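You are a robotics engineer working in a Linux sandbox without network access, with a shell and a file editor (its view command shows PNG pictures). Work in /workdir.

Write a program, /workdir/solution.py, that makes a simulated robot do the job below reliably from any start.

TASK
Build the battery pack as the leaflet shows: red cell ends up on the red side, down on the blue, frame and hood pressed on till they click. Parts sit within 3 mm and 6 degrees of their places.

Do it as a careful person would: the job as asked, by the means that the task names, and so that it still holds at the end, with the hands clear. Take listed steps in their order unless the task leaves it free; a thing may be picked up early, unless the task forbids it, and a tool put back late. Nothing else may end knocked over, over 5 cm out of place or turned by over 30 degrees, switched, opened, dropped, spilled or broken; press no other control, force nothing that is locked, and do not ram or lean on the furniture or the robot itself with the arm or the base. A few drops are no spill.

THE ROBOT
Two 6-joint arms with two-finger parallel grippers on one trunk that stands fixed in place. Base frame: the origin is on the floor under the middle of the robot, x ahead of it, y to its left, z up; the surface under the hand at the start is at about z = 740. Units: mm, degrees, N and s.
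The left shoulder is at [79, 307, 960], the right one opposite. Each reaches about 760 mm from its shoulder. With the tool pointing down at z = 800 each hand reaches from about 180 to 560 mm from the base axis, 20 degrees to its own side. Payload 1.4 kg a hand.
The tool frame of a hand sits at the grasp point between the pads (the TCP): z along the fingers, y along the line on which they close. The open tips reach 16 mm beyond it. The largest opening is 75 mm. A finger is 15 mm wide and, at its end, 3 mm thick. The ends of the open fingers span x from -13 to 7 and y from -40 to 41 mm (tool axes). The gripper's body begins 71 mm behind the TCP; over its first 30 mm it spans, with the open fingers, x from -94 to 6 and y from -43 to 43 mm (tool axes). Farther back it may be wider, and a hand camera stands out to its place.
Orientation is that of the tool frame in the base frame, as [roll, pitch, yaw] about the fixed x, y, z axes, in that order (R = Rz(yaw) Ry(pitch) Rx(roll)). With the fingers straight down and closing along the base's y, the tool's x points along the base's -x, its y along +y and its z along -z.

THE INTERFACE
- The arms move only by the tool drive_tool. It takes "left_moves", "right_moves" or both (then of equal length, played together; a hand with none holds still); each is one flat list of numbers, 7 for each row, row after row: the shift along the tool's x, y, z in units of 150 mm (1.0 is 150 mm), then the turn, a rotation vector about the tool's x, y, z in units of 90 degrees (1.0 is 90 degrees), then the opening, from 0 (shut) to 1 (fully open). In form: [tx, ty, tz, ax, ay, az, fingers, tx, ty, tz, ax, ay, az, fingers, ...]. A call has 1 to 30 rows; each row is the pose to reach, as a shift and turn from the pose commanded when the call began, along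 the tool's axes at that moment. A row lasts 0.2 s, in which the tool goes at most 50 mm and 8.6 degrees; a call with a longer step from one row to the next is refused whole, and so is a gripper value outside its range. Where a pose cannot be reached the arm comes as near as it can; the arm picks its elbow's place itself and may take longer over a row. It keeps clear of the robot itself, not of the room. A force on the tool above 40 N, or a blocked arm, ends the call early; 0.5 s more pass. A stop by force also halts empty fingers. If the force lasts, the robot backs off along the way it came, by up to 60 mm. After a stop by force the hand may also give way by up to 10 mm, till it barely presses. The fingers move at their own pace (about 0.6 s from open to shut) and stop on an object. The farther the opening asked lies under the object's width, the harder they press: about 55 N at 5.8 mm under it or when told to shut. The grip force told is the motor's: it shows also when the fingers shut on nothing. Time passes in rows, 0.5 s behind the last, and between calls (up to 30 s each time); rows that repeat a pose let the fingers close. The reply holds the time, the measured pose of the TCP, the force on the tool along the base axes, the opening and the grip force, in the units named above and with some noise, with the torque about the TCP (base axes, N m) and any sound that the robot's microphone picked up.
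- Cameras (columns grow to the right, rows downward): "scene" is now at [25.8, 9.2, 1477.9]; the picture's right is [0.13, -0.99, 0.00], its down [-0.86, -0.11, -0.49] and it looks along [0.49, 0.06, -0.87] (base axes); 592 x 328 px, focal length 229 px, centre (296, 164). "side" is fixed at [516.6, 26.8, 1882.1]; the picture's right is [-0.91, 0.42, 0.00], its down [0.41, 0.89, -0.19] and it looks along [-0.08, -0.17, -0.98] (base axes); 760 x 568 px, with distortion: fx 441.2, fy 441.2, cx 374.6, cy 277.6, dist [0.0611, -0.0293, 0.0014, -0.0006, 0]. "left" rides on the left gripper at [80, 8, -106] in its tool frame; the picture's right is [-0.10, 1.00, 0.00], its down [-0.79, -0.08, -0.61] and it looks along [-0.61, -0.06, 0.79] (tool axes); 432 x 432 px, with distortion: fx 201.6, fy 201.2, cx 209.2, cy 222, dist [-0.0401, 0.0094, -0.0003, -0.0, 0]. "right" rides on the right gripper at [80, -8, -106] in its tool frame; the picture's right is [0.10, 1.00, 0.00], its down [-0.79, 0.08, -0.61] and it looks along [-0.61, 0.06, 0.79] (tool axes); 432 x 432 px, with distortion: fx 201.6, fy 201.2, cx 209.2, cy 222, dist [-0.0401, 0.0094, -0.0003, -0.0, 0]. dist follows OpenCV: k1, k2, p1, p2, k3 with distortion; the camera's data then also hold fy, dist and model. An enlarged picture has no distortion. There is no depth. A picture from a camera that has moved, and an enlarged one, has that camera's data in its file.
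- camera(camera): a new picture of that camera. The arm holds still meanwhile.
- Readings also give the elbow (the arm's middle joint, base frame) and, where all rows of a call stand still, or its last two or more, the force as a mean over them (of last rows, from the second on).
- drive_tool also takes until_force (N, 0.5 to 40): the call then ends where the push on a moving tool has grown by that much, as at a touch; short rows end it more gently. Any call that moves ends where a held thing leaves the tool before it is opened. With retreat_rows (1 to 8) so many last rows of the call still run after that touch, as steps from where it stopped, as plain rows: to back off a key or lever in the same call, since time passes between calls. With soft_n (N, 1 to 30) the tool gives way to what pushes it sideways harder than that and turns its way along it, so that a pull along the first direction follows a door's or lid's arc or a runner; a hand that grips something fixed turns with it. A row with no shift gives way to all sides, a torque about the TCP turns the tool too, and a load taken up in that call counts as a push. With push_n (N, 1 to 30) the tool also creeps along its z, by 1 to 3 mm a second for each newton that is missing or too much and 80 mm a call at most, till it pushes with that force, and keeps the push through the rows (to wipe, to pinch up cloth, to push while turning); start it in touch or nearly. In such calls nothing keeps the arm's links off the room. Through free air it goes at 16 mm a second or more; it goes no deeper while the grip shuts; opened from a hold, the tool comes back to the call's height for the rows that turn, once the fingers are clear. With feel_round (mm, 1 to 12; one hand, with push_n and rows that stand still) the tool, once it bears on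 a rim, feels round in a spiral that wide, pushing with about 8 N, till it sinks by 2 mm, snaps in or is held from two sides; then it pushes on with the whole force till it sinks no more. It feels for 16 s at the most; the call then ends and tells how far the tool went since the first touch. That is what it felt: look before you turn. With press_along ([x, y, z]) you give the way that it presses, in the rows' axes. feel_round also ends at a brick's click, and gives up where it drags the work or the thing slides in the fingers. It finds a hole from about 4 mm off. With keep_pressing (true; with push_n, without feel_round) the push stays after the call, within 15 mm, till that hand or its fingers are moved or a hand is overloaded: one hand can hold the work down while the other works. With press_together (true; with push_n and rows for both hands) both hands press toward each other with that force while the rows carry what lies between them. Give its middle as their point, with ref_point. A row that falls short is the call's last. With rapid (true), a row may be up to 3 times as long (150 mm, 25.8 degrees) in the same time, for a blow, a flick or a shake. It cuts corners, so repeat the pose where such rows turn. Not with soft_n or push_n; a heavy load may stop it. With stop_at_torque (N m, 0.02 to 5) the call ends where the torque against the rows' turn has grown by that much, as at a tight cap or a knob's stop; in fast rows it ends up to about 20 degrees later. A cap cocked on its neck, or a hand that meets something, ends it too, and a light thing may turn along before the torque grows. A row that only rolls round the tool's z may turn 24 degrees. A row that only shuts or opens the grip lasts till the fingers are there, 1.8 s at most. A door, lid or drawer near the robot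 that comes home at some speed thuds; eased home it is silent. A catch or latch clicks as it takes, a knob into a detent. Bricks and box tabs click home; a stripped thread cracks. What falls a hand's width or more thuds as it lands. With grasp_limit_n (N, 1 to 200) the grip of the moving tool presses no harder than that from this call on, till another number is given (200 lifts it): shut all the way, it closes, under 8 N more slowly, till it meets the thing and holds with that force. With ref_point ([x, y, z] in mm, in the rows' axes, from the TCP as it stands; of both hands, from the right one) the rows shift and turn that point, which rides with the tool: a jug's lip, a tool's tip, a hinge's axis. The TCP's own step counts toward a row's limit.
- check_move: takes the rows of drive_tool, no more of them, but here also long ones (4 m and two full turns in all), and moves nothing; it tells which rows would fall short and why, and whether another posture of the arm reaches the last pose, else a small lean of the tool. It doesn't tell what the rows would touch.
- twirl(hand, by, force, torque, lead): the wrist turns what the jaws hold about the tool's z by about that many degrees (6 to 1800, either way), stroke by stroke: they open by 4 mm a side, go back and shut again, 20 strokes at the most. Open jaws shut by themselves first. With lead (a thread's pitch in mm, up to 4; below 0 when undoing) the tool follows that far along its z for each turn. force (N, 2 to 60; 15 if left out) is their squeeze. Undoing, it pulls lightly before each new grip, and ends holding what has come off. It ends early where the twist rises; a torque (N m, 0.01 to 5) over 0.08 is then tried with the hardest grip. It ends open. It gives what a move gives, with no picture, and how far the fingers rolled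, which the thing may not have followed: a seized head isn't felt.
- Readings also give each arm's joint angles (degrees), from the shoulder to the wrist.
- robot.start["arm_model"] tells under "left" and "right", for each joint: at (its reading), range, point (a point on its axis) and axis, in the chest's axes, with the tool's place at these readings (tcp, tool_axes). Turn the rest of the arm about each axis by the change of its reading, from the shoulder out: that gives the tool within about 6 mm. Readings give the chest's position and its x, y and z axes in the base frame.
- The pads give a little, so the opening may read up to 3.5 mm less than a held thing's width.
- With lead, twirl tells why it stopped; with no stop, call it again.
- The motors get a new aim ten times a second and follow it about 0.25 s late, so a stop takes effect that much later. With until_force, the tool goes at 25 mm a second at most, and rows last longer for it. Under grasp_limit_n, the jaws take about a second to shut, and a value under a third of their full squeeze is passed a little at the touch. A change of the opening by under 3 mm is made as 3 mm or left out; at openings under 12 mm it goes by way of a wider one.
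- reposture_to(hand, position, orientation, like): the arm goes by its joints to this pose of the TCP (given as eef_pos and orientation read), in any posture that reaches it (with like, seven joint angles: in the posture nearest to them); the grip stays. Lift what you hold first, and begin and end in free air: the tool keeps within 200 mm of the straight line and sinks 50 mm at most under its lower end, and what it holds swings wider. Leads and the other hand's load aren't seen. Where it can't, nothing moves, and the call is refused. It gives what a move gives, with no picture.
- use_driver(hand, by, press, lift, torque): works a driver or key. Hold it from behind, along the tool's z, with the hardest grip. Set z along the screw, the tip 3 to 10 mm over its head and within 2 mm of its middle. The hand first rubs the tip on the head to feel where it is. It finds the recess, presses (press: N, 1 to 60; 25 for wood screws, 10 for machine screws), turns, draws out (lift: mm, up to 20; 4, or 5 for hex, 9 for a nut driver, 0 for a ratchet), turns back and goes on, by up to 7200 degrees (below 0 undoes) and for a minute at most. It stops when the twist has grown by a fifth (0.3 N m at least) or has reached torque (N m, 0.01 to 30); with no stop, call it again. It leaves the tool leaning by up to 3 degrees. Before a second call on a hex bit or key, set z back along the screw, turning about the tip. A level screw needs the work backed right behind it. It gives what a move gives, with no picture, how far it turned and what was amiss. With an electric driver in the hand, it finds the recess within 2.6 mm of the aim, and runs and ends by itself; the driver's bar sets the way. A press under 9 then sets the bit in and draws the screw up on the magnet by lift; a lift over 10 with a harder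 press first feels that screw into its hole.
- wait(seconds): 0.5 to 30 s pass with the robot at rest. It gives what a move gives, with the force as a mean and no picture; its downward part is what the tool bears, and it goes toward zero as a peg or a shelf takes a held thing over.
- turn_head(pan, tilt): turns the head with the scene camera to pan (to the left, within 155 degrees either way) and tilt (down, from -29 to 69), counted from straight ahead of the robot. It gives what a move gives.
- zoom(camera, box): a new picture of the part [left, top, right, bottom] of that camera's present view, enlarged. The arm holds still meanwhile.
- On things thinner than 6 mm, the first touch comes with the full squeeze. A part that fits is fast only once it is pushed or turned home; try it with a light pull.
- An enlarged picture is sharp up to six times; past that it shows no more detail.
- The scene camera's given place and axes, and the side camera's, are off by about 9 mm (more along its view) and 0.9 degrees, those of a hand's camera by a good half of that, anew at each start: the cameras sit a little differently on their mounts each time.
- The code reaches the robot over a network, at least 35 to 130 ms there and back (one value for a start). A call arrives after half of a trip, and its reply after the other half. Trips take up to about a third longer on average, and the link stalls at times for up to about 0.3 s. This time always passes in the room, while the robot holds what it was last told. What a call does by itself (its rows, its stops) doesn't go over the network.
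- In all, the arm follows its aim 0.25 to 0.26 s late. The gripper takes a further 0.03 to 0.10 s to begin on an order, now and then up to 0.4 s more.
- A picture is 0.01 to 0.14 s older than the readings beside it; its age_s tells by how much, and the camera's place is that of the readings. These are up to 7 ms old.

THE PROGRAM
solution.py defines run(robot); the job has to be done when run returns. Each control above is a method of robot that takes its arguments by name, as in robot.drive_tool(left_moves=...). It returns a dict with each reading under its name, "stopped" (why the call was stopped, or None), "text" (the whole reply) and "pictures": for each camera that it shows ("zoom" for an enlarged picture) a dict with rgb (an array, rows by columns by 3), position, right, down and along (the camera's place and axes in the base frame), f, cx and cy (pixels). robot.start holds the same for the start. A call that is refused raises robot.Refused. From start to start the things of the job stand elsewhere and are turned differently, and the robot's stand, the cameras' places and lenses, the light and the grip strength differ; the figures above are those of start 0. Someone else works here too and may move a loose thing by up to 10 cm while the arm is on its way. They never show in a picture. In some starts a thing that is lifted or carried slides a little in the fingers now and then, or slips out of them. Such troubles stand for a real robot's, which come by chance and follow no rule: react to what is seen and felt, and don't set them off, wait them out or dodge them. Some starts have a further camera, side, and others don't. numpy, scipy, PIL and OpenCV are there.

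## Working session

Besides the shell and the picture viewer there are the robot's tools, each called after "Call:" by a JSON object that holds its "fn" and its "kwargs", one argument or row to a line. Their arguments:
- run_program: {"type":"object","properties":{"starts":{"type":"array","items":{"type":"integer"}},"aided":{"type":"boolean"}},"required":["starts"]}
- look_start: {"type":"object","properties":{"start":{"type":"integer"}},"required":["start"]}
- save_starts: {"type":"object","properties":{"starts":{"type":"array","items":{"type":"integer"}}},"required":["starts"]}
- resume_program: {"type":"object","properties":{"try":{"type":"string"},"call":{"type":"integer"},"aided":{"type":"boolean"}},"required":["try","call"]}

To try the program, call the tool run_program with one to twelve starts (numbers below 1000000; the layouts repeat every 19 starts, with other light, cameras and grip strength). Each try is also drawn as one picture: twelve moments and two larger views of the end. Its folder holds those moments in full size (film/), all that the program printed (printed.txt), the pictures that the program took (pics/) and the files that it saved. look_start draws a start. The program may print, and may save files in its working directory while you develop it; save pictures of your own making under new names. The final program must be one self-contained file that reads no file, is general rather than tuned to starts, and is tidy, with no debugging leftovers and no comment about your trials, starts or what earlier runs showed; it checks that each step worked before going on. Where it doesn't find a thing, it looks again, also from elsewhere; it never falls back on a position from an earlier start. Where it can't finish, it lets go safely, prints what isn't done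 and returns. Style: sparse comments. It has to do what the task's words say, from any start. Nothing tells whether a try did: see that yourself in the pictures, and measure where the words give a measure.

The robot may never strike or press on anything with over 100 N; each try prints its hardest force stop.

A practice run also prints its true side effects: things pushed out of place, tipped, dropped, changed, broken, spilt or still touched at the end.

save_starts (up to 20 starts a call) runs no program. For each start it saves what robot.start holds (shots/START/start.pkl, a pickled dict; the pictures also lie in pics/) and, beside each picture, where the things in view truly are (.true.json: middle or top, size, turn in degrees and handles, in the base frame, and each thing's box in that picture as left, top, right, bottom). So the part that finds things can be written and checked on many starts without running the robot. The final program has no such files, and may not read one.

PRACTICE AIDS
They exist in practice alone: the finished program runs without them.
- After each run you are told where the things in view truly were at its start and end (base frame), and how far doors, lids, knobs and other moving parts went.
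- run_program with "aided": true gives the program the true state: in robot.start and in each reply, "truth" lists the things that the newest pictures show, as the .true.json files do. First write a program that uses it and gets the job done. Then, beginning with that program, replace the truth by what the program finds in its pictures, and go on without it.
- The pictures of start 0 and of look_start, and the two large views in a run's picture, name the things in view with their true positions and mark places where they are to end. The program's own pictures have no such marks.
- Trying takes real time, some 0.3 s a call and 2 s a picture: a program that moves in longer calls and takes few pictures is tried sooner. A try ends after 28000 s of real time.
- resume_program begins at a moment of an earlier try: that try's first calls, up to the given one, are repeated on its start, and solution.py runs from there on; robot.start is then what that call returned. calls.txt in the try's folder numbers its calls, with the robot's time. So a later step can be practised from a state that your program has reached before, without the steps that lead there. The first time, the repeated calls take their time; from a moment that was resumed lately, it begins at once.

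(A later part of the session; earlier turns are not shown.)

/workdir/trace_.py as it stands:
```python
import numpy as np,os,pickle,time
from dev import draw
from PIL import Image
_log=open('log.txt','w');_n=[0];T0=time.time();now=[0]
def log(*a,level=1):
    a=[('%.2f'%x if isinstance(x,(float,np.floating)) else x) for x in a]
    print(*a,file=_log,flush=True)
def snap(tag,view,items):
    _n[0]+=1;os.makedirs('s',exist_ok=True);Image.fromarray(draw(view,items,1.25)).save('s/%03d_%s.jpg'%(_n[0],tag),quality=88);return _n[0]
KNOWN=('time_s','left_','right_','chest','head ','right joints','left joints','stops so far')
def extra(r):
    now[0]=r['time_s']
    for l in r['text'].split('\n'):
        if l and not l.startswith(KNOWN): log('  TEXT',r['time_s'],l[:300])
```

```bash
cd /workdir && cat survey.py plan.py
```

```text
from parts import *  #dev


def stitch(full, tiles):
    """One large picture from enlarged parts of the head camera's view."""
    f = tiles[0]['f']
    k = f / full['f']
    size = tuple(np.round(np.array(full['rgb'].shape[1::-1]) * k).astype(int))
    coarse = cv2.resize(full['rgb'], size, interpolation=cv2.INTER_LINEAR).astype(np.float32)
    out, cx, cy = coarse.copy(), full['cx'] * k, full['cy'] * k
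    for tile in tiles:
        s = f / tile['f']
        M = np.array([[s, 0, cx - tile['cx'] * s], [0, s, cy - tile['cy'] * s]])
        part = cv2.warpAffine(tile['rgb'].astype(np.float32), M, size, borderValue=(-1e4,) * 3)
        ok = part[..., 0] >= 0
        out[ok] = part[ok] * np.median((coarse[ok] + 1) / (part[ok] + 1), axis=0)
    return dict(full, rgb=np.clip(out, 0, 255).astype(np.uint8), f=f, cx=cx, cy=cy)


def spread_out(spots, yaws, rest):
    poses = np.tile([pose(rz(a), (0, 0, TABLE)) @ rest for a in yaws], (len(spots), 1, 1, 1))
    poses[..., :2, 3] += np.asarray(spots)[:, None]
    return poses.reshape(-1, 4, 4)


def loose(T, along, yaw, firm=.3, tilt=.3):
    """Spread of a pose that may slide and turn on the bench, in the thing's own axes."""
    up = np.abs(T[2, :3]) > .7
    return np.r_[np.where(up, firm, along), np.where(up, yaw, tilt)]


class Survey:
    """What one picture shows on the bench."""
    STEP = 4.
    # kind, way of resting, colour, height of that colour, size, turns to try, least score
    SOUGHT = [('holder', UPRIGHT, 'yellow', 22, 90, range(0, 180, 4), .55),
              ('frame', UPRIGHT, 'white', 12, 60, range(0, 180, 4), .5),
              ('board', UPRIGHT, 'green', 3, 50, range(0, 360, 6), .45),
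              ('red', UPRIGHT, 'red', 8, 50, range(0, 360, 4), .55),
              ('blue', UPRIGHT, 'blue', 8, 50, range(0, 360, 4), .55),
              ('hood', HOOD_LYING, 'clear', 32, 70, range(0, 360, 10), .5),
              ('hood', UPRIGHT, 'clear', 42, 70, range(0, 180, 10), .5),
              ('plus', UPRIGHT, 'green', 30, 20, [0], .55),
              ('minus', UPRIGHT, 'green', 45, 20, [0], .5),
              ('plus', CELL_LYING, 'green', 12, 30, range(0, 360, 10), .7)]

    def __init__(self, view):
        self.view, self.eye = view, inv(view.cam)
        xs, ys = np.arange(130, 900, self.STEP), np.arange(-800, 820, self.STEP)
        self.xy = grid(xs, ys, 0)[:, :2].reshape(len(xs), -1, 2)
        middle = (np.abs(self.xy - (400, 0)) < (170, 400)).all(2) & (self.plan(view.level, 0) > 0)
        self.maps = view.colours(np.median(self.plan(view.img, 0)[middle], axis=0))
        bare = cv2.morphologyEx((self.plan(self.maps['bench'], 0) > .5).astype(np.uint8), cv2.MORPH_OPEN, np.ones((5, 5)))
        label = cv2.connectedComponents(bare, connectivity=4)[1]
        self.bare = label == np.bincount(label[label > 0]).argmax()
        self.walls = self.find_leaflet() + self.find_bins()
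        hull = cv2.convexHull(cv2.findNonZero(self.bare.astype(np.uint8)))
        self.bench = cv2.fillConvexPoly(np.zeros_like(bare), hull, 1) > 0
        for wall in self.walls:
            self.bench &= ~self.covered(wall, 0)

    def plan(self, img, z):
        """The picture as a plan of the level z over the bench."""
        uv = self.view.pixel(apply(self.eye, np.dstack([self.xy, np.full(self.xy.shape[:2], TABLE + z)])))
        return (self.view.sample(img, uv).T * self.view.inside(uv, 0).T).T

    def covered(self, thing, z):
        X = np.c_[self.xy.reshape(-1, 2), np.full(self.xy[..., 0].size, TABLE + z)]
        eye = self.view.cam[:3, 3]
        beyond = eye + (X - eye) * (eye[2] - TABLE + 9) / (eye[2] - TABLE - z)
        back = inv(thing.T)
        return thing.shape.hides(apply(back, eye), apply(back, beyond), 2).reshape(self.xy.shape[:2])

    def blobs(self, colour, least):
        mask = cv2.morphologyEx((self.plan(self.maps[colour], 0) > .4).astype(np.uint8), cv2.MORPH_CLOSE, np.ones((3, 3)))
        n, label, stats, _ = cv2.connectedComponentsWithStats(mask)
        return [self.xy[label == i] for i in range(1, n) if stats[i, 4] * self.STEP ** 2 > least]

    def find_leaflet(self):
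        found = [b for b in self.blobs('white', 7000) if b[:, 0].max() > 880 and abs(b[:, 1].mean()) < 450]
        if not found:
            return []
        blob = max(found, key=len)
        foot = np.array([(blob[blob[:, 1] == y, 0].min(), y) for y in np.unique(blob[:, 1])])
        slope, x0 = max(((s, x - s * y) for s in np.arange(-.3, .3, .01) for x, y in foot[::6]),
                        key=lambda line: (np.abs(foot[:, 0] - line[0] * foot[:, 1] - line[1]) < 5).sum())
        ys = foot[np.abs(foot[:, 0] - slope * foot[:, 1] - x0) < 7, 1]
        middle, half = (ys.min() + ys.max()) / 2, max(np.ptp(ys) / 2, 420 - np.ptp(ys) / 2) + 4
        s = Shape()
        s.box(0, 200, -half, half, -10, 300, '')
        return [Thing('wall', pose(rz(-np.arctan(slope) / DEG) @ ry(24), (x0 + slope * middle, middle, TABLE)), s)]

    def find_bins(self):
        walls = []
        for side in (-1, 1):
            found = [b for b in self.blobs('blue', 4000) if side * b[:, 1].mean() > 250]
            if found:
                blob = np.vstack(found)
                x, y = np.percentile(blob[:, 0], .5) - 4, side * (np.percentile(side * blob[:, 1], 1) - 4)
                s = Shape()
                for back, top in ((0, 85), (20, 175), (120, 240)):
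                    s.box(0, 500, side * back, side * 350, 0, top, '')
                walls.append(Thing('wall', shift(x, y, TABLE), s))
        return walls

    def search(self, kind, rest, colour, height, size, yaws, least, taken, count):
        """The best places for one way that a part can rest, each with its score."""
        shape, k = SHAPES[kind], int(size / self.STEP) | 1
        level = self.plan(self.maps[colour], height)
        dense = cv2.blur(level, (k, k)) * self.bench * (cv2.blur(level, (31, 31)) < (.4 if kind in CELLS else 2))
        for other in taken:
            dense = dense * ~self.covered(other, height)
        peak = (dense > .08) & (dense > (.35 if kind in CELLS else .75) * cv2.dilate(dense, np.ones((k, k))))
        spots = self.xy[peak][np.argsort(-dense[peak])[:1500]]
        if not len(spots):
            return []
        poses, found = spread_out(spots, yaws, rest), []
        score = painted(self.view, self.maps, shape, self.eye @ poses)
        spots, turn = np.repeat(spots, len(yaws), 0), np.arange(len(score)) % len(yaws)
        while len(found) < count and score.max() > least:
            near = norm(spots - spots[score.argmax()]) < size * .7
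            sectors = [turn // 3 == j for j in range(len(yaws) // 3)] if kind == 'hood' else [True]
            found.append(max((self.fit(kind, poses[np.where(near & sector, score, -1).argmax()]) for sector in sectors),
                             key=lambda c: c[0]))
            score[near] = -1
        return found

    def fit(self, kind, rest):
        shape, T = SHAPES[kind], self.eye @ rest
        T = slide(self.view, shape, [T], 14 if kind == 'hood' else 6)
        ray = apply(self.view.cam, T[:3, 3]) - self.view.cam[:3, 3]
        T = self.eye @ pose(rest[:3, :3], self.view.cam[:3, 3] + ray * (rest[2, 3] - self.view.cam[2, 3]) / ray[2])
        T, quality, _ = refine(self.view, shape, T, loose(rest, 6, 6), reach=(6, 4, 3))
        thing = Thing(kind, self.view.cam @ T)
        thing.note = (quality, painted(self.view, self.maps, shape, T[None])[0])  #dev
        score = quality + min(1, painted(self.view, self.maps, shape, T[None])[0])
        return score * (quality > (.45 if kind in CELLS else .25)), thing

    def find_base(self):
        found = self.search('base', UPRIGHT, 'black', 44, 60, range(-180, 180, 6), .6, [], 1)
        return found[0][1] if found and found[0][0] > 1 else None

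    def find_parts(self, kinds, taken):
        """The holder and the listed parts, as far as they are seen outside the things already taken."""
        wanted, found, candidates = list(kinds) + ['holder'], [], []
        for kind, *how in self.SOUGHT:
            if kind in wanted or kind in CELLS and set(CELLS) & set(wanted):
                candidates += self.search(kind, *how, taken, 12 if kind in CELLS else 1)
        self.all = candidates  #dev
        for score, thing in sorted(candidates, key=lambda c: (c[1].kind in CELLS and lean(c[1].T) > 45, -c[0])):
            rivals = [t for t in found if t.kind != 'holder' and thing.kind != 'holder']
            least = 1.1 if thing.kind not in CELLS else 1.45 if lean(thing.T) > 45 else 1.2
            if score < least or any(self.overlap(thing, rival) for rival in rivals):
                continue
            if thing.kind == 'plus' and lean(thing.T) > 45 and 'minus' in wanted:
                thing = Thing('minus', thing.T @ pose(rx(180), (0, 0, 70)))
            if thing.kind in wanted:
                wanted.remove(thing.kind)
                found.append(thing)
        for holder in (t for t in found if t.kind == 'holder'):
            for cell in found:
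                if cell.kind in CELLS and holder.shape.distance(apply(inv(holder.T), cell.T[:3, 3])) < 2:
                    ray = self.view.cam[:3, 3] - cell.T[:3, 3]
                    cell.T = cell.rough = shift(*ray * 4 / ray[2]) @ cell.T
        return found

    def overlap(self, thing, other):
        back, eye = inv(other.T), self.view.cam[:3, 3]
        return other.shape.hides(apply(back, eye), apply(back, [eye + (thing.centre - eye) * 1.2]), 0)[0]
from survey import *  #dev

PAD = np.array([(7, 0, 3.3), (5.3, 0, 16), (-5.2, 0, 16), (-17.2, 0, 3.3)])
# Heights of a part's underside over the bench: clear of the pack, meeting its guides, let go.
HEIGHTS = dict(plus=(92, 43.7, 31), minus=(92, 43.7, 31), frame=(98, 84, 79), red=(104, 91, 84), blue=(104, 91, 84),
               board=(122, 112, 96), hood=(122, 84, 40))
LIFT = 45.


def pinch(x, y, lowest, azimuth, tilt, level=6):
    """Tool pose whose pads reach down to lowest and, level mm above that, are centred on x, y."""
    corners = PAD @ tool(0, tilt).T
    z = corners[:, 2] - corners[:, 2].min() - level
    cuts = [corners[i - 1, 0] + (corners[i, 0] - corners[i - 1, 0]) * z[i - 1] / (z[i - 1] - z[i])
            for i in range(4) if z[i - 1] * z[i] <= 0]
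    return pose(rz(azimuth), (x, y, lowest)) @ pose(tool(0, tilt), (-np.mean(cuts), 0, -corners[:, 2].min()))


class Hand:
    """Spheres that fill the gripper, its camera and the wrist."""

    def __init__(self, camera):
        rows = []
        for z in (14.6, 10, 5, -2, -10, -20, -32, -45, -58):
            back, thick = finger_section(z)
            r = thick / 2
            for x in np.linspace(back + r, 6 - r, 2 + int((6 - back) / (thick + 6))):
                rows += [(x, k * r, z, r + max(0, -z) * .06, k, 8 if z > -5 else 2) for k in (-1, 1)]
        rows += [(x, y, z, 21, 0, 1) for x, y, z in grid((-78, -44, -10), (-44, -15, 15, 44), (-76, -100))]
        rows += [(-44, 0, -130, 45, 0, 1), (-44, 0, -166, 45, 0, 1), (*camera, 21, 0, 1), (45, camera[1], -106, 15, 0, 1)]
        rows = np.array(rows, float)
        self.centres, self.radii, self.sides, self.gains = rows[:, :3], rows[:, 3], rows[:, 4], rows[:, 5]

    def spheres(self, Ts, widths):
        local = self.centres + np.multiply.outer(np.multiply.outer(widths, self.sides) / 2, (0, 1, 0))
        return local @ Ts[:, :3, :3].transpose(0, 2, 1) + Ts[:, None, :3, 3]


class Grips:
    """The ways to hold one kind of part. Those not marked final only serve to move it about the bench."""

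    def __init__(self, kind):
        rows, tilts = [], range(-28, 60, 4)
        if kind in CELLS:
            rows = [(pinch(0, 0, 54, 0, t), 21, 38, abs(t - 40) / 12, True) for t in range(-40, 72, 4)]
            rows += [(pinch(0, 0, 48, 0, t), 21, 38, 5, False) for t in (-90, -70, -55, 80, 90, 105, 120)]
        elif kind in ('red', 'blue'):
            width = 12 if kind == 'red' else 9
            rows = [(pinch(0, STUD, 11, a, t), width, 28, 0, True) for a in range(0, 360, 10) for t in tilts]
            rows += [(pinch(0, y, 1.5, a, t, 4), 20, 38, 4, False) for y in (-42, -5, 42) for a in (90, 270) for t in tilts]
        elif kind == 'board':
            rows = [(pinch(0, 0, 6, a, t), 13.6, 25, 0, a == 0) for a in (0, 180) for t in range(-28, 60, 2)]
            rows += [(pinch(0, 0, 6, a, t), 21.8, 36, 0, False) for a in (90, 270) for t in tilts]
        elif kind == 'frame':
            rows = [(pinch(x, 0, 5, 0, t, 6), 35, 48, 0, True) for x in (-13, 13) for t in range(10, 60, 2)]
            rows += [(pinch(0, y, 2, 90, t), 57, 74, abs(y) / 20, False) for y in (-38, 0) for t in tilts]
        elif kind == 'hood':
            rows = [(pinch(0, 0, z, 0, t, 5), 40.4, 58, z - 85.5, t > 0) for t in range(-62, 104, 3) for z in (85.5, 89)]
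        self.T, self.width, self.gap, self.cost, self.final = (np.array(column) for column in zip(*rows))
        hand = Hand((80, 0, -106))
        room = SHAPES[kind].distance(hand.spheres(self.T, self.gap)) - hand.radii
        self.cost = np.where(room[:, hand.gains < (8 if kind == 'frame' else 9)].min(1) > 0, self.cost, np.inf)


GRIPS = {kind: Grips(kind) for kind in NAMES}


class Hop:
    """One carry: the arm takes a part at source by grip number index and sets it down at target."""

    def __init__(self, arm, kind, index, source, target, final, cost):
        self.arm, self.source, self.target, self.final, self.cost = arm, source, target, final, cost
        grips = GRIPS[kind]
        self.grip, self.width, self.gap = grips.T[index], grips.width[index], grips.gap[index]


class Planner:
    """Knows what stands where, and finds grips and ways that keep clear of it."""

    def __init__(self):
        self.arms, self.walls, self.loose, self.placed, self.base, self.bench = [], [], [], [], None, None

    def obstacles(self, skip=None):
        return ([(t, 0) for t in [self.base] + self.placed if t is not skip] + [(t, 6) for t in self.walls] +
                [(t, 3 if t.rough is None else 6) for t in self.loose if t is not skip])

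    def room(self, P, radii, gains, skip=None):
        """Least gap between each set of spheres and the bench with all that is on it."""
        least = ((P[..., 2] - TABLE - radii) * gains).min(-1)
        least = np.minimum(least, (norm(P[..., :2]) - 130 - radii).min(-1))
        for thing, margin in self.obstacles(skip):
            near = norm(P - thing.centre) < norm(np.ptp(thing.shape.bounds(), axis=0)) / 2 + radii + 45
            gaps = np.full(near.shape, 99.)
            gaps[near] = thing.shape.distance(apply(inv(thing.T), P[near]))
            least = np.minimum(least, ((gaps - radii - margin) * (1 if margin else gains)).min(-1))
        return least

    def clearance(self, arm, Ts, widths, skip=None, gains=True):
        P = np.concatenate([arm.hand.spheres(Ts, widths), forearm(arm.side, ik(arm.side, Ts)[0])], 1)
        return self.room(P, np.r_[arm.hand.radii, [45] * 4], np.r_[arm.hand.gains, [1] * 4] if gains else 1, skip)

    @staticmethod
    def strain(arm, Ts, lift):
        """What it costs the arm to stand at each pose and to rise from it; infinite where it can't."""
        cost = 0
        for up in (0, lift):
            q, room = arm.reach(shift(0, 0, up) @ Ts)
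            cost = np.maximum(cost, np.where(room > 6, 40 / np.maximum(room - 3, 1), np.inf) +
                              (q[..., 4] / 45) ** 2 + (q[..., 5] / 110) ** 4)
        return cost

    def costs(self, arm, kind, poses, lift, skip=None, subset=True, check=True, gap=None):
        """Cost of each grip at each pose."""
        grips = GRIPS[kind]
        index = np.flatnonzero(subset & np.isfinite(grips.cost))
        Ts = poses[:, None] @ grips.T[index]
        cost = self.strain(arm, Ts, lift) + np.where(np.abs(Ts[..., 2, 1]) < .2, 0, np.inf)
        ok = np.isfinite(cost)
        if check and ok.any():
            widths = np.broadcast_to((grips.gap if gap is None else grips.width + gap)[index], ok.shape)[ok]
            room = np.min([self.clearance(arm, shift(0, 0, up) @ Ts[ok], widths, skip) for up in (0, lift)], 0)
            cost[ok] += np.where(room > 0, 20 / (np.clip(room, 0, 20) + 2), np.inf)
        out = np.full((len(poses), len(grips.T)), np.inf)
        out[:, index] = cost
        return out

    def takes(self, thing, T):
        """For each arm and grip: the cost of taking the thing at T, and the equivalent pose that gives it."""
        poses = T @ symmetries(thing.kind)
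        cost = np.array([self.costs(arm, thing.kind, poses, LIFT, thing) for arm in self.arms]) + GRIPS[thing.kind].cost
        return cost.min(1), poses[cost.argmin(1)]

    def seatings(self, thing, seat):
        """For each arm and grip: the cost of seating the thing, and its pose when it is let go."""
        hover, _, release = HEIGHTS[thing.kind]
        poses, extra = self.base.T @ shift(0, 0, release - seat[2, 3]) @ seat @ symmetries(thing.kind), 0
        if thing.kind == 'board':
            poses, extra = np.array([poses[0] @ pose(ry(-a)) for a in (0, 4, 8)]), np.array([[0], [3], [8]])
        cost = np.array([self.costs(arm, thing.kind, poses, hover - release, thing, GRIPS[thing.kind].final, gap=8)
                         for arm in self.arms]) + extra
        return cost.min(1), poses[cost.argmin(1)]

    def free_spots(self, thing, radius):
        spots = grid(range(250, 600, 25), range(-500, 501, 25), TABLE + 11)
        around = spots[:, None] + circle(0, 0, radius + 40, [0], 8)
        on_bench = np.array([[cv2.pointPolygonTest(self.bench, (float(x), float(y)), False) > 0 for x, y, _ in ring]
                             for ring in around]).all(1)
        room = np.min([other.shape.distance(apply(inv(other.T), spots)) for other, _ in self.obstacles(thing)], 0)
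        spots, room = spots[on_bench & (room > radius + 22)], room[on_bench & (room > radius + 22)]
        chosen = []
        for spot in spots[np.argsort(-room)]:
            if all(norm(spot - other) > 45 for other in chosen):
                chosen.append(spot)
        return np.array(chosen).reshape(-1, 3)[:, :2]

    def rests(self, thing):
        """Poses in which the thing could be set down on free parts of the bench."""
        kind, radius = thing.kind, norm(np.ptp(thing.shape.bounds(), axis=0)[:2]) / 2
        if kind in CELLS:
            return spread_out(self.free_spots(thing, 20), [0], UPRIGHT)
        spots = self.free_spots(thing, radius + 15 * (kind == 'hood'))
        upright = spread_out(spots, range(0, 360 // len(symmetries(kind)), 15), UPRIGHT)
        return np.r_[upright, spread_out(spots, range(0, 360, 15), HOOD_LYING)] if kind == 'hood' else upright

    def at_rests(self, thing, rests, known, check=False):
        """For each rest: the least total cost over the known arms and grips, with that arm, grip and pose."""
        turns = symmetries(thing.kind)
        poses = (rests[:, None] @ turns).reshape(-1, 4, 4)
        total = []
        for arm, cost in zip(self.arms, known):
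            subset = np.zeros(len(cost), bool)
            usable = np.flatnonzero(np.isfinite(cost))
            subset[usable[np.argsort(cost[usable])[:120]][::1 + min(len(usable), 120) // 41]] = True
            total.append(self.costs(arm, thing.kind, poses, LIFT, thing, subset, check).astype(np.float32)
                         .reshape(len(rests), len(turns), -1) + cost.astype(np.float32))
        total = np.stack(total, 1)
        arm, turn, index = np.unravel_index(total.reshape(len(rests), -1).argmin(1), total.shape[1:])
        return total.min((1, 2, 3)), arm, index, rests @ turns[turn]

    def plan(self, thing, seat, depth=2):
        """The first carry of the cheapest way to bring the thing to its seat, or None."""
        return self.plan_from(thing, thing.T, self.seatings(thing, seat), None, depth)

    def plan_from(self, thing, T, seatings, rests, depth):
        (take, sources), (put, targets), best = self.takes(thing, T), seatings, None
        if np.isinf(take).all() or np.isinf(put).all():
            return None
        a, i = np.unravel_index((take + put).argmin(), take.shape)
        if np.isfinite(take[a, i] + put[a, i]):
            best = Hop(self.arms[a], thing.kind, i, sources[a, i], targets[a, i], True, take[a, i] + put[a, i])
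        if depth == 0 or best and best.cost < take.min() + put.min() + 14:
            return best
        rests = self.rests(thing) if rests is None else rests
        if not len(rests):
            return best
        first = self.at_rests(thing, rests, take)[0] + norm(rests[:, :2, 3] - T[:2, 3]) / 300
        total = first + self.at_rests(thing, rests, put)[0]
        for chosen in np.split(np.argsort(total)[:150], (10, 40)):
            chosen = chosen[np.isfinite(total[chosen])]
            if len(chosen):
                down, arms, indices, poses = self.at_rests(thing, rests[chosen], take, True)
                cost = down + self.at_rests(thing, rests[chosen], put, True)[0] + 10
                k = cost.argmin()
                if cost[k] < (best.cost if best else np.inf):
                    return Hop(self.arms[arms[k]], thing.kind, indices[k], sources[arms[k], indices[k]], poses[k], False, cost[k])
        if best or depth == 1:
            return best
        reachable = np.flatnonzero(np.isfinite(first))
        for k in reachable[np.argsort(first[reachable])][::max(1, len(reachable) // 40)][:12]:
            down, (a,), (i,), (target,) = self.at_rests(thing, rests[[k]], take, True)
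            onward = np.isfinite(down[0]) and self.plan_from(thing, target, seatings, rests, 1)
            if onward:
                return Hop(self.arms[a], thing.kind, i, sources[a, i], target, False, down[0] + onward.cost + 10)
        return None

    def path(self, arm, goal):
        """Postures that lead the arm and its load through free air to the goal."""
        start, width = arm.tcp, max(arm.width, arm.opening)
        load = np.zeros((0, 3))
        if arm.held:
            lo, hi = arm.held.shape.bounds()
            load = grid(*(np.linspace(a, b, 2 + int((b - a) / 22)) for a, b in zip(lo, hi)))
            load = apply(inv(arm.hold), load[arm.held.shape.distance(load) < 5])

        def raised(T, up, back):
            inward = np.array([60, 300 * arm.side]) - T[:2, 3]
            return shift(*inward * back / norm(inward), up) @ T

        def sweep(*corners):
            qs = np.array([ik(arm.side, T)[0] for T in corners])
            legs = [np.linspace(a, b, 2 + int(np.abs(b - a).max() / 1.5)) for a, b in zip(qs, qs[1:])]
            return np.vstack([leg[1:] for leg in legs])
        steps = ((0, 0), (25, 0), (55, 5), (55, 45), (100, 40), (150, 90), (200, 160))
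        ways = [(raised(start, *a), raised(goal, *b)) for _, a, b in
                sorted((sum(a) + sum(b), a, b) for a in steps for b in steps)]
        home = fk(arm.side, np.array([0, -5, 85, 55, 0, 0.]))
        ways += [(a, home, b) for a, b in ways[::4]]
        best = (-np.inf, None)
        for way in ways:
            if min(arm.reach(T)[1] for T in way) < min(3, arm.reach(start)[1]):
                continue
            qs = sweep(start, *way, goal)
            Ts = np.array([start] + [fk(arm.side, q) for q in qs])
            room = self.clearance(arm, Ts, np.full(len(Ts), width), arm.held, False)
            if len(load):
                room = np.minimum(room, self.room(load @ Ts[:, :3, :3].transpose(0, 2, 1) + Ts[:, None, :3, 3], 0, 1, arm.held))
            need = np.minimum(room[0] + .3 * norm(Ts[:, :3, 3] - start[:3, 3]), room[-1] + .3 * norm(Ts[:, :3, 3] - goal[:3, 3]))
            spare = (room - np.minimum(need - 1, 20)).min()
            if spare >= 0:
                return qs
            best = max(best, (spare, qs), key=lambda c: c[0])
        return best[1]
```

```bash
cd /workdir && cat arm.py eyes.py
```

```text
from plan import *  #dev
from trace_ import *  #dev

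PLAY = np.array([.3, .5, .5, .6, .35, .3])  # degrees by which a joint trails its command
WEIGHTS = dict(plus=.68, minus=.68, frame=.3, red=.3, blue=.3, board=.2, hood=.6)


class Trouble(Exception):
    """A step went wrong and has to be begun again."""


class Arm:
    """One arm. Its true joints are the readings plus an offset that the pictures teach."""

    def __init__(self, robot, name):
        self.robot, self.name, self.side = robot, name, 1 if name == 'left' else -1
        self.offset, self.lead = np.zeros(6), np.array([-PLAY, PLAY])
        self.held = self.hold = None
        self.note(robot.start)
        self.aim, self.opening, self.unsure, self.seen_at = self.q, 75., True, self.q
        self.lens = robot.start['pictures'][name]
        self.mount = self.nominal = inv(fk(self.side, self.q)) @ camera_pose(self.lens)
        self.hand, self.calibrated, self.parked = Hand(self.mount[:3, 3]), False, False

    def note(self, reply):
        turn = Rotation.from_euler('xyz', reply[self.name + '_orientation'], degrees=True)
        self.q = ik(self.side, pose(turn.as_matrix(), reply[self.name + '_eef_pos']))[0]
        self.width = reply[self.name + '_width']
        self.force = np.array(reply.get(self.name + '_mean force', reply[self.name + '_ft_force']))
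        self.reply = reply

    @property
    def tcp(self):
        return fk(self.side, self.q + self.offset)

    def reach(self, T):
        q, room = ik(self.side, T)
        read = q - self.offset
        bend = np.maximum(read[..., 2] - 13.76, 0) * DEG
        return q, np.minimum(np.minimum(room, 516 * (1 - np.cos(bend / 2)) + 3),
                             2 * np.minimum(read - JOINT_LOW, JOINT_HIGH - read).min(-1))

    def jump(self, q):
        T = fk(self.side, q)
        self.note(self.robot.reposture_to(hand=self.name, position=T[:3, 3].tolist(),
                                          orientation=Rotation.from_matrix(T[:3, :3]).as_euler('xyz', degrees=True).tolist()))
        self.aim, self.unsure = q, False

    def drive(self, aims, opening=None):
        """Command these joint angles, one row each."""
        self.opening = self.opening if opening is None else float(np.clip(opening, 0, 75))
        rows, last = [], self.aim
        for aim in aims:
            step = untwist(inv(fk(self.side, last)) @ fk(self.side, aim))
            rows += list(np.linspace(last, aim, 2 + int(max(norm(step[:3]) / 46, norm(step[3:]) / 8)))[1:])
            last = aim
        heard = ''
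        for part in np.array_split(rows, -(-len(rows) // 20)):
            back = inv(fk(self.side, self.aim))
            moves = [np.r_[untwist(back @ fk(self.side, aim)) / ((150,) * 3 + (90,) * 3), self.opening / 75] for aim in part]
            self.note(self.robot.drive_tool(**{self.name + '_moves': np.concatenate(moves).tolist()}))
            self.aim, self.parked = part[-1], False
            heard += self.reply['text']
            extra(self.reply)  #dev
            if self.reply['stopped']:
                self.aim, self.unsure = self.q, True
                raise Trouble('the %s arm was stopped' % self.name)
        return heard

    def give(self, force, point, q=None):
        """How far the command must lie beyond the joints for the tool's point to push with that force."""
        return jacobian(self.side, self.q + self.offset if q is None else q, point)[:3].T @ force / STIFFNESS

    def follow(self, qs, opening=None, free=True, push=0.):
        """Move through these true postures, leading each joint by its play."""
        sag = 0
        if self.held:
            sag = self.give((0, 0, WEIGHTS[self.held.kind]), apply(inv(self.hold), self.held.middle), qs[-1])
        qs = np.array(qs) - self.offset
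        still = np.abs(qs - self.q).max(0) < .05
        lead, last, aims = np.clip(self.aim - self.q - sag, *self.lead), self.q, []
        for q in qs:
            moving = (np.abs(q - last) > .004) & ~still
            lead = np.where(moving, np.where(q > last, self.lead[1], self.lead[0]), lead)
            aims.append(np.where(still, self.q, q) + lead + sag)
            last = q
        if push:
            point = apply(inv(self.hold), (0, 0, 0)) if self.held else PAD[1]
            aims += [aims[-1] + self.give((0, 0, -push * k), point, qs[-1] + self.offset) for k in (.3, .6, 1)]
        before = self.q
        heard = self.drive(aims + aims[-1:], opening)
        lag = self.aim - self.q - sag
        if free and not push and not self.unsure:
            for way, known in zip((-1, 1), self.lead):
                sure = (lead == known) & (np.abs(self.q - before) > .25) & (np.abs(lag - known) < 1)
                known[sure] += .4 * (lag - known)[sure]
                known[:] = way * np.clip(way * known, -.3, 1.5)
        log('    mv', self.name[0], 'dq', last - before, 'err', self.q - last, 'lag', lag, level=2)  #dev
        return heard

    def glide(self, T, pace=8, **how):
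        """Straight to T, gently at both ends; pace is in mm or twice degrees for a row."""
        start = self.tcp
        step = untwist(inv(start) @ T)
        t = np.linspace(0, 1, 4 + int(1.5 * max(norm(step[:3]), 2 * norm(step[3:])) / pace))[1:]
        qs, room = ik(self.side, np.array([start @ twist(step * k) for k in t * t * (3 - 2 * t)]))
        if room.min() < -3:
            raise Trouble('a pose is out of the reach of the %s arm' % self.name)
        return self.follow(qs, **how)

    def sweep(self, qs, opening=None):
        """Along a planned path, gently at both ends."""
        qs = np.r_[[self.q + self.offset], qs]
        Ts = np.array([fk(self.side, q) for q in qs])
        far = np.maximum(norm(np.diff(Ts[:, :3, 3], axis=0)), 5 * np.abs(np.diff(qs, axis=0)).max(1))
        far = np.r_[0, np.cumsum(far)]
        t = np.linspace(0, 1, 5 + int(far[-1] / (18 if self.held else 24)))[1:]
        at = far[-1] * t * t * (3 - 2 * t)
        self.follow(np.array([np.interp(at, far, joint) for joint in qs.T]).T, opening)

    def nudge(self, T, point, height, turn):
        """Bring a point of the tool to its place in T with as few joints as the leeway in height and turn allows."""
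        q = self.q + self.offset
        now, goal = self.tcp @ shift(*point), T @ shift(*point)
        wanted = np.r_[goal[:3, 3] - now[:3, 3], now[:3, :3] @ untwist(inv(now) @ goal)[3:]]
        leeway = np.array([.15, .15, height, turn, turn, turn])
        J = jacobian(self.side, q, point) / leeway[:, None]
        for joints in ([3, 4, 5], [1, 3, 4, 5], [1, 2, 3, 4, 5], [0, 3, 4, 5], [0, 1, 2, 3, 4, 5]):
            step = np.zeros(6)
            step[joints] = np.linalg.lstsq(J[:, joints], wanted / leeway, rcond=1e-4)[0]
            if np.abs(J @ step - wanted / leeway).max() < 1:
                break
        if np.abs(step).max() > 4:
            return self.glide(T, 4)
        self.follow([q + step * k for k in (.1, .4, .8, 1)])

    def set_fingers(self, opening):
        self.drive([self.aim] * 4, opening)

    def zoom(self, box):
        picture = self.robot.zoom(camera=self.name, box=[float(v) for v in box])['pictures']['zoom']
        view = View(picture)
        if self.calibrated:
            self.q = ik(self.side, view.cam @ inv(self.nominal))[0]
            view.cam = self.tcp @ self.mount
        return view

    def look(self, points):
        """An enlarged picture that holds these points of the room."""
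        X = apply(inv(self.tcp @ self.mount), points)
        uv = X[:, :2] / np.maximum(X[:, 2:], 20) * self.lens['f'] + (self.lens['cx'], self.lens['cy'])
        size = np.array(self.lens['rgb'].shape[1::-1])
        lo, hi = np.clip(uv.min(0), 0, size), np.clip(uv.max(0), 0, size)
        side = np.clip((hi - lo).max() + 8, 76, size.min() - 60)
        corner = np.clip((lo + hi - side) / 2, 0, size - side)
        return self.zoom(np.r_[corner, corner + side])

    def find_mount(self):
        """Where the camera truly sits, from how it sees the fingers."""
        self.set_fingers(55)
        centre = np.array([self.lens['cx'], self.lens['cy']])
        view = self.zoom(np.r_[centre - (75, 55), centre + (75, 95)])
        self.nominal = inv(fk(self.side, self.q)) @ view.cam
        shape, T = finger_outline(self.width), inv(self.nominal)
        guess = slide(view, shape, [shift(0, 0, z) @ T for z in range(-18, 19, 3)], 70)
        T, quality, _ = refine(view, shape, guess, (6, 6, 6, .5, .5, .5), reach=(8, 5, 3, 3), prior=T)
        log('mount', self.name, untwist(self.nominal @ T), quality)  #dev
        snap('mount', view, [(shape, T)])  #dev
        if quality > .55:
            self.mount, self.calibrated = inv(T), True
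            self.hand = Hand(self.mount[:3, 3])
        return self.calibrated
from arm import *  #dev

PARK = np.array([85, -10, 80, 75, 0, 0.])


class Workplace(Planner):
    """Keeps the planner's knowledge up to date from the cameras."""

    def __init__(self, robot):
        super().__init__()
        self.robot, self.arms = robot, [Arm(robot, 'left'), Arm(robot, 'right')]
        self.todo, self.pairs = list(SEATS), {}
        # Doubt about both arms' joint offsets, the base's place, and the place of the thing in view.
        self.doubt = np.diag(np.r_[[1, 1.5, 1.5, 2, 2, 2] * 2, 25, 25, 2, 0, 0, 0] ** 2.)

    def travel(self, arm, goal, opening=None):
        for other in self.arms:
            if other is not arm:
                self.park(other)
        self.move(arm, goal, opening)

    def move(self, arm, goal, opening=None):
        path = self.path(arm, goal)
        if path is None:
            raise Trouble('there is no clear way for the %s arm' % arm.name)
        arm.sweep(path, opening)
        if arm.unsure:
            try:
                arm.jump(arm.q)
            except self.robot.Refused:
                pass

    def park(self, arm):
        if not arm.parked:
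            q = PARK * (arm.side, 1, 1, 1, 1, 1)
            if self.base:
                self.move(arm, fk(arm.side, q))
            else:
                arm.jump(q)
            arm.parked = True

    def head_view(self, pan, tilt):
        self.robot.turn_head(pan=pan, tilt=tilt)
        full = self.robot.camera(camera='scene')['pictures']['scene']
        view = View(full)
        uv = view.pixel(apply(inv(view.cam), grid((160, 870), (-660, 730), (TABLE, TABLE + 75))))
        lo, hi, size = np.maximum(uv.min(0), 0), np.minimum(uv.max(0), view.size), view.size * view.f / 800
        count = np.ceil((hi - lo - 6) / (size - 6)).astype(int)
        corners = grid(*(np.linspace(lo[i], hi[i] - size[i], count[i]) for i in (0, 1)), 0)[:, :2]
        tiles = [self.robot.zoom(camera='scene', box=np.r_[c, c + size].tolist())['pictures']['zoom'] for c in corners]
        pickle.dump((full, tiles), open('survey%d.pkl' % len(glob.glob('survey*')), 'wb'))  #dev
        return View(stitch(full, tiles))

    def survey(self):
        """Find the base and all parts that are not yet in the pack."""
        for arm in self.arms:
            self.park(arm)
        kinds, best = [kind for kind, _ in self.todo], []
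        for pan, tilt in ((0, 55), (20, 62), (-20, 48)):
            survey = Survey(self.head_view(pan, tilt))
            if not self.base:
                self.base = survey.find_base()
                if not self.base:
                    continue
                self.walls = survey.walls
                self.bench = cv2.convexHull(survey.xy[survey.bench].astype(np.float32))
            back = self.base.rough @ inv(self.base.T)
            pack = [Thing(t.kind, back @ t.T) for t in [self.base] + self.placed]
            best = max(best, survey.find_parts(kinds, pack), key=len)
            if sum(t.kind != 'holder' for t in best) == len(kinds):
                break
        self.loose = best
        if self.base:
            self.align()
        log('survey', [(t.kind, np.round(t.centre[:2]).astype(int).tolist(), int(lean(t.T))) for t in self.loose])  #dev

    def align(self):
        """Correct what the head camera saw by what the hand cameras have seen since."""
        self.pairs['base'] = (self.base.rough[:2, 3], self.base.T[:2, 3])
        head, hand = np.moveaxis(list(self.pairs.values()), 1, 0)

        def kernel(a, b):
            return 25 ** 2 + (a - head[0]) @ (b - head[0]).T * .02 ** 2
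        weights = np.linalg.solve(kernel(head, head) + 9 * np.eye(len(head)), hand - head)
        for thing in self.loose + self.walls:
            if thing.rough is not None:
                thing.T = shift(*(kernel(thing.rough[None, :2, 3], head) @ weights)[0], 0) @ thing.rough

    def occluders(self, arm, view, thing):
        eye = inv(view.cam)
        others = [t for t in [self.base] + self.placed + self.loose if t is not thing and t is not arm.held and
                  norm(t.centre - view.cam[:3, 3]) < norm(thing.centre - view.cam[:3, 3]) + 80]
        out = [(t.shape, eye @ t.T) for t in others if t.kind != 'hood'] + [(gripper_shape(arm.width), inv(arm.mount))]
        if arm.held and arm.held is not thing and arm.held.kind != 'hood':
            out.append((arm.held.shape, inv(arm.hold @ arm.mount)))
        return out

    @staticmethod
    def frame_points(things, margin):
        corners = np.vstack([apply(t.T, t.shape.corners() * ((.65, .7, 1) if t.kind == 'base' else 1)) for t in things])
        return (corners[:, None] + margin * np.r_[np.eye(3), -np.eye(3)]).reshape(-1, 3)

    def find(self, arm, view, thing, doubt, spread, poses=None):
        """Fit a thing that lies within doubt mm of one of these poses; gives its pose in the camera's frame."""
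        others, eye = self.occluders(arm, view, thing), inv(view.cam)
        poses = [eye @ T for T in ([thing.T] if poses is None else poses)]
        middle = apply(poses[0], thing.middle)
        way, pixels = middle / norm(middle), view.f / norm(middle)
        if doubt > 5:
            rolls = (0, -3, 3) if doubt > 15 else (0,)
            poses = [shift(*way * d) @ twist(np.r_[0, 0, 0, way * roll]) @ T for T in poses for roll in rolls
                     for d in np.linspace(-doubt, doubt, 5 if doubt > 15 else 3) * .7]
        T = slide(view, thing.shape, poses, doubt * pixels, others)
        T, quality, information = refine(view, thing.shape, T, spread, others, (9, 6, 4, 3) if doubt > 5 else (6, 4, 3))
        return T, quality, information

    def observe(self, arm, thing, doubt, view=None):
        """Look at the base or at a thing that rests on the bench; learn its place and the arm's true joints."""
        view = view or arm.look(self.frame_points([thing], doubt))
        spread = np.r_[[max(doubt, 3)] * 3, [2.5 if doubt > 5 else 1.2] * 3]
        seen, quality, information = self.find(arm, view, thing, doubt, spread)
        n = snap(thing.kind, view, [(thing.shape, seen, self.occluders(arm, view, thing))])  #dev
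        old = arm.tcp  #dev
        log('  see', n, thing.kind, 'q', quality, 'moved', untwist(inv(thing.T) @ view.cam @ seen))  #dev
        if quality < (.33 if thing is self.base else .42):
            return False
        rough = thing.rough
        if not self.learn(arm, thing, seen, information):
            return False
        view.cam = arm.tcp @ arm.mount
        log('      offset', arm.offset, 'at', thing.T[:3, 3], 'left', untwist(inv(thing.T) @ view.cam @ seen), level=2)  #dev
        if thing is not self.base and rough is not None:
            if norm(thing.T[:2, 3] - rough[:2, 3] - self.base.T[:2, 3] + self.base.rough[:2, 3]) < 25:
                self.pairs[len(self.pairs)] = (rough[:2, 3], thing.T[:2, 3])
            thing.rough = None
        self.align()
        return True

    def learn(self, arm, thing, seen, information):
        """Kalman step on the joint offsets and on the thing's place on the bench."""
        joints = np.arange(6) + 6 * self.arms.index(arm)
        slots = np.r_[joints, np.arange(3) + (12 if thing is self.base else 15)]
        doubt, moved = self.doubt.copy(), np.abs(arm.q - arm.seen_at)
        doubt[15:], doubt[:, 15:] = 0, 0
        doubt[15:, 15:] = np.diag([50, 50, 30]) ** 2
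        doubt[joints, joints] += (.06 + np.minimum(moved, .5) * (.3, .1, .1, .15, .2, .2)) ** 2 + min(.006 * norm(moved), .5) ** 2

        def shifted(T, x):
            return shift(x[0], x[1], 0) @ shift(*thing.T[:3, 3]) @ pose(rz(x[2])) @ shift(*-thing.T[:3, 3]) @ T

        def miss(x):
            return untwist(inv(shifted(thing.T, x[6:])) @ fk(arm.side, arm.q + arm.offset + x[:6]) @ arm.mount @ seen)
        J, error = np.zeros((6, 18)), miss(np.zeros(9))
        J[:, slots] = np.array([miss(step) - error for step in np.eye(9) * .01]).T * 100
        S = np.linalg.inv(J @ doubt @ J.T + np.linalg.inv(information) + np.diag([.15, .15, .15, .2, .2, .2]) ** 2)
        if error @ S @ error > 60:
            log('  GATE', error @ S @ error)  #dev
            return False
        gain = doubt @ J.T @ S
        x, self.doubt, arm.seen_at = -gain @ error, doubt - gain @ J @ doubt, arm.q
        for k, each in enumerate(self.arms):
            each.offset = each.offset + x[6 * k:6 * k + 6]
        if thing is not self.base:
            thing.T = shifted(thing.T, x[15:])
        thing = self.base
        for part in self.placed + [thing]:
            part.T = shifted(part.T, x[12:15])
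        return True

    def check_hold(self, arm, view, doubt):
        """Measure how the part sits in the fingers."""
        thing = arm.held
        thing.T = view.cam @ inv(arm.hold @ arm.mount)
        spread = np.array([3, 3, 3, 3, 3, .01 if thing.kind in CELLS else 3])
        seen, quality, information = self.find(arm, view, thing, doubt, spread)
        change = untwist(arm.hold @ arm.mount @ seen)
        n = snap('held', view, [(thing.shape, seen, self.occluders(arm, view, thing))])  #dev
        log('  held', n, thing.kind, 'q', quality, 'change', change, 'sd', np.sqrt(np.diag(np.linalg.inv(information))))  #dev
        if quality < .35:
            return False
        arm.hold = inv(arm.mount @ seen)
        thing.T = view.cam @ seen
        return True

    def calibrate(self, arm):
        """Find the camera's mount from the fingers, then the joint offsets from views of the base."""
        for x, y, z in ((290, 310, 190), (270, 200, 200), (300, 380, 210)):
            if not arm.calibrated:
                self.travel(arm, pose(tool(0, -12), (x, y * arm.side, TABLE + z)), 55)
                arm.find_mount()
        toward = self.base.centre[:2] - (60, 300 * arm.side)
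        azimuth, seen = np.arctan2(toward[1], toward[0]) / DEG, 0
        for swing, tilt, roll in ((0, 15, 0), (-25, 30, 25), (25, 30, -25), (0, 35, 0), (10, 5, 0)):
            R = tool(azimuth + swing, tilt, roll)
            for distance in range(230, 480, 20):
                T = pose(R, self.base.centre - rz(azimuth + swing) @ (.77, 0, -.64) * distance - R @ arm.mount[:3, 3])
                if seen < 3 and arm.reach(T)[1] > 12 and self.clearance(arm, T[None], np.array([55.]), gains=False)[0] > 35:
                    self.travel(arm, T)
                    seen += self.observe(arm, self.base, 20 if seen else 45)
                    break
        if not arm.calibrated or not seen:
            raise Trouble('the %s camera does not see its fingers and the base' % arm.name)
```

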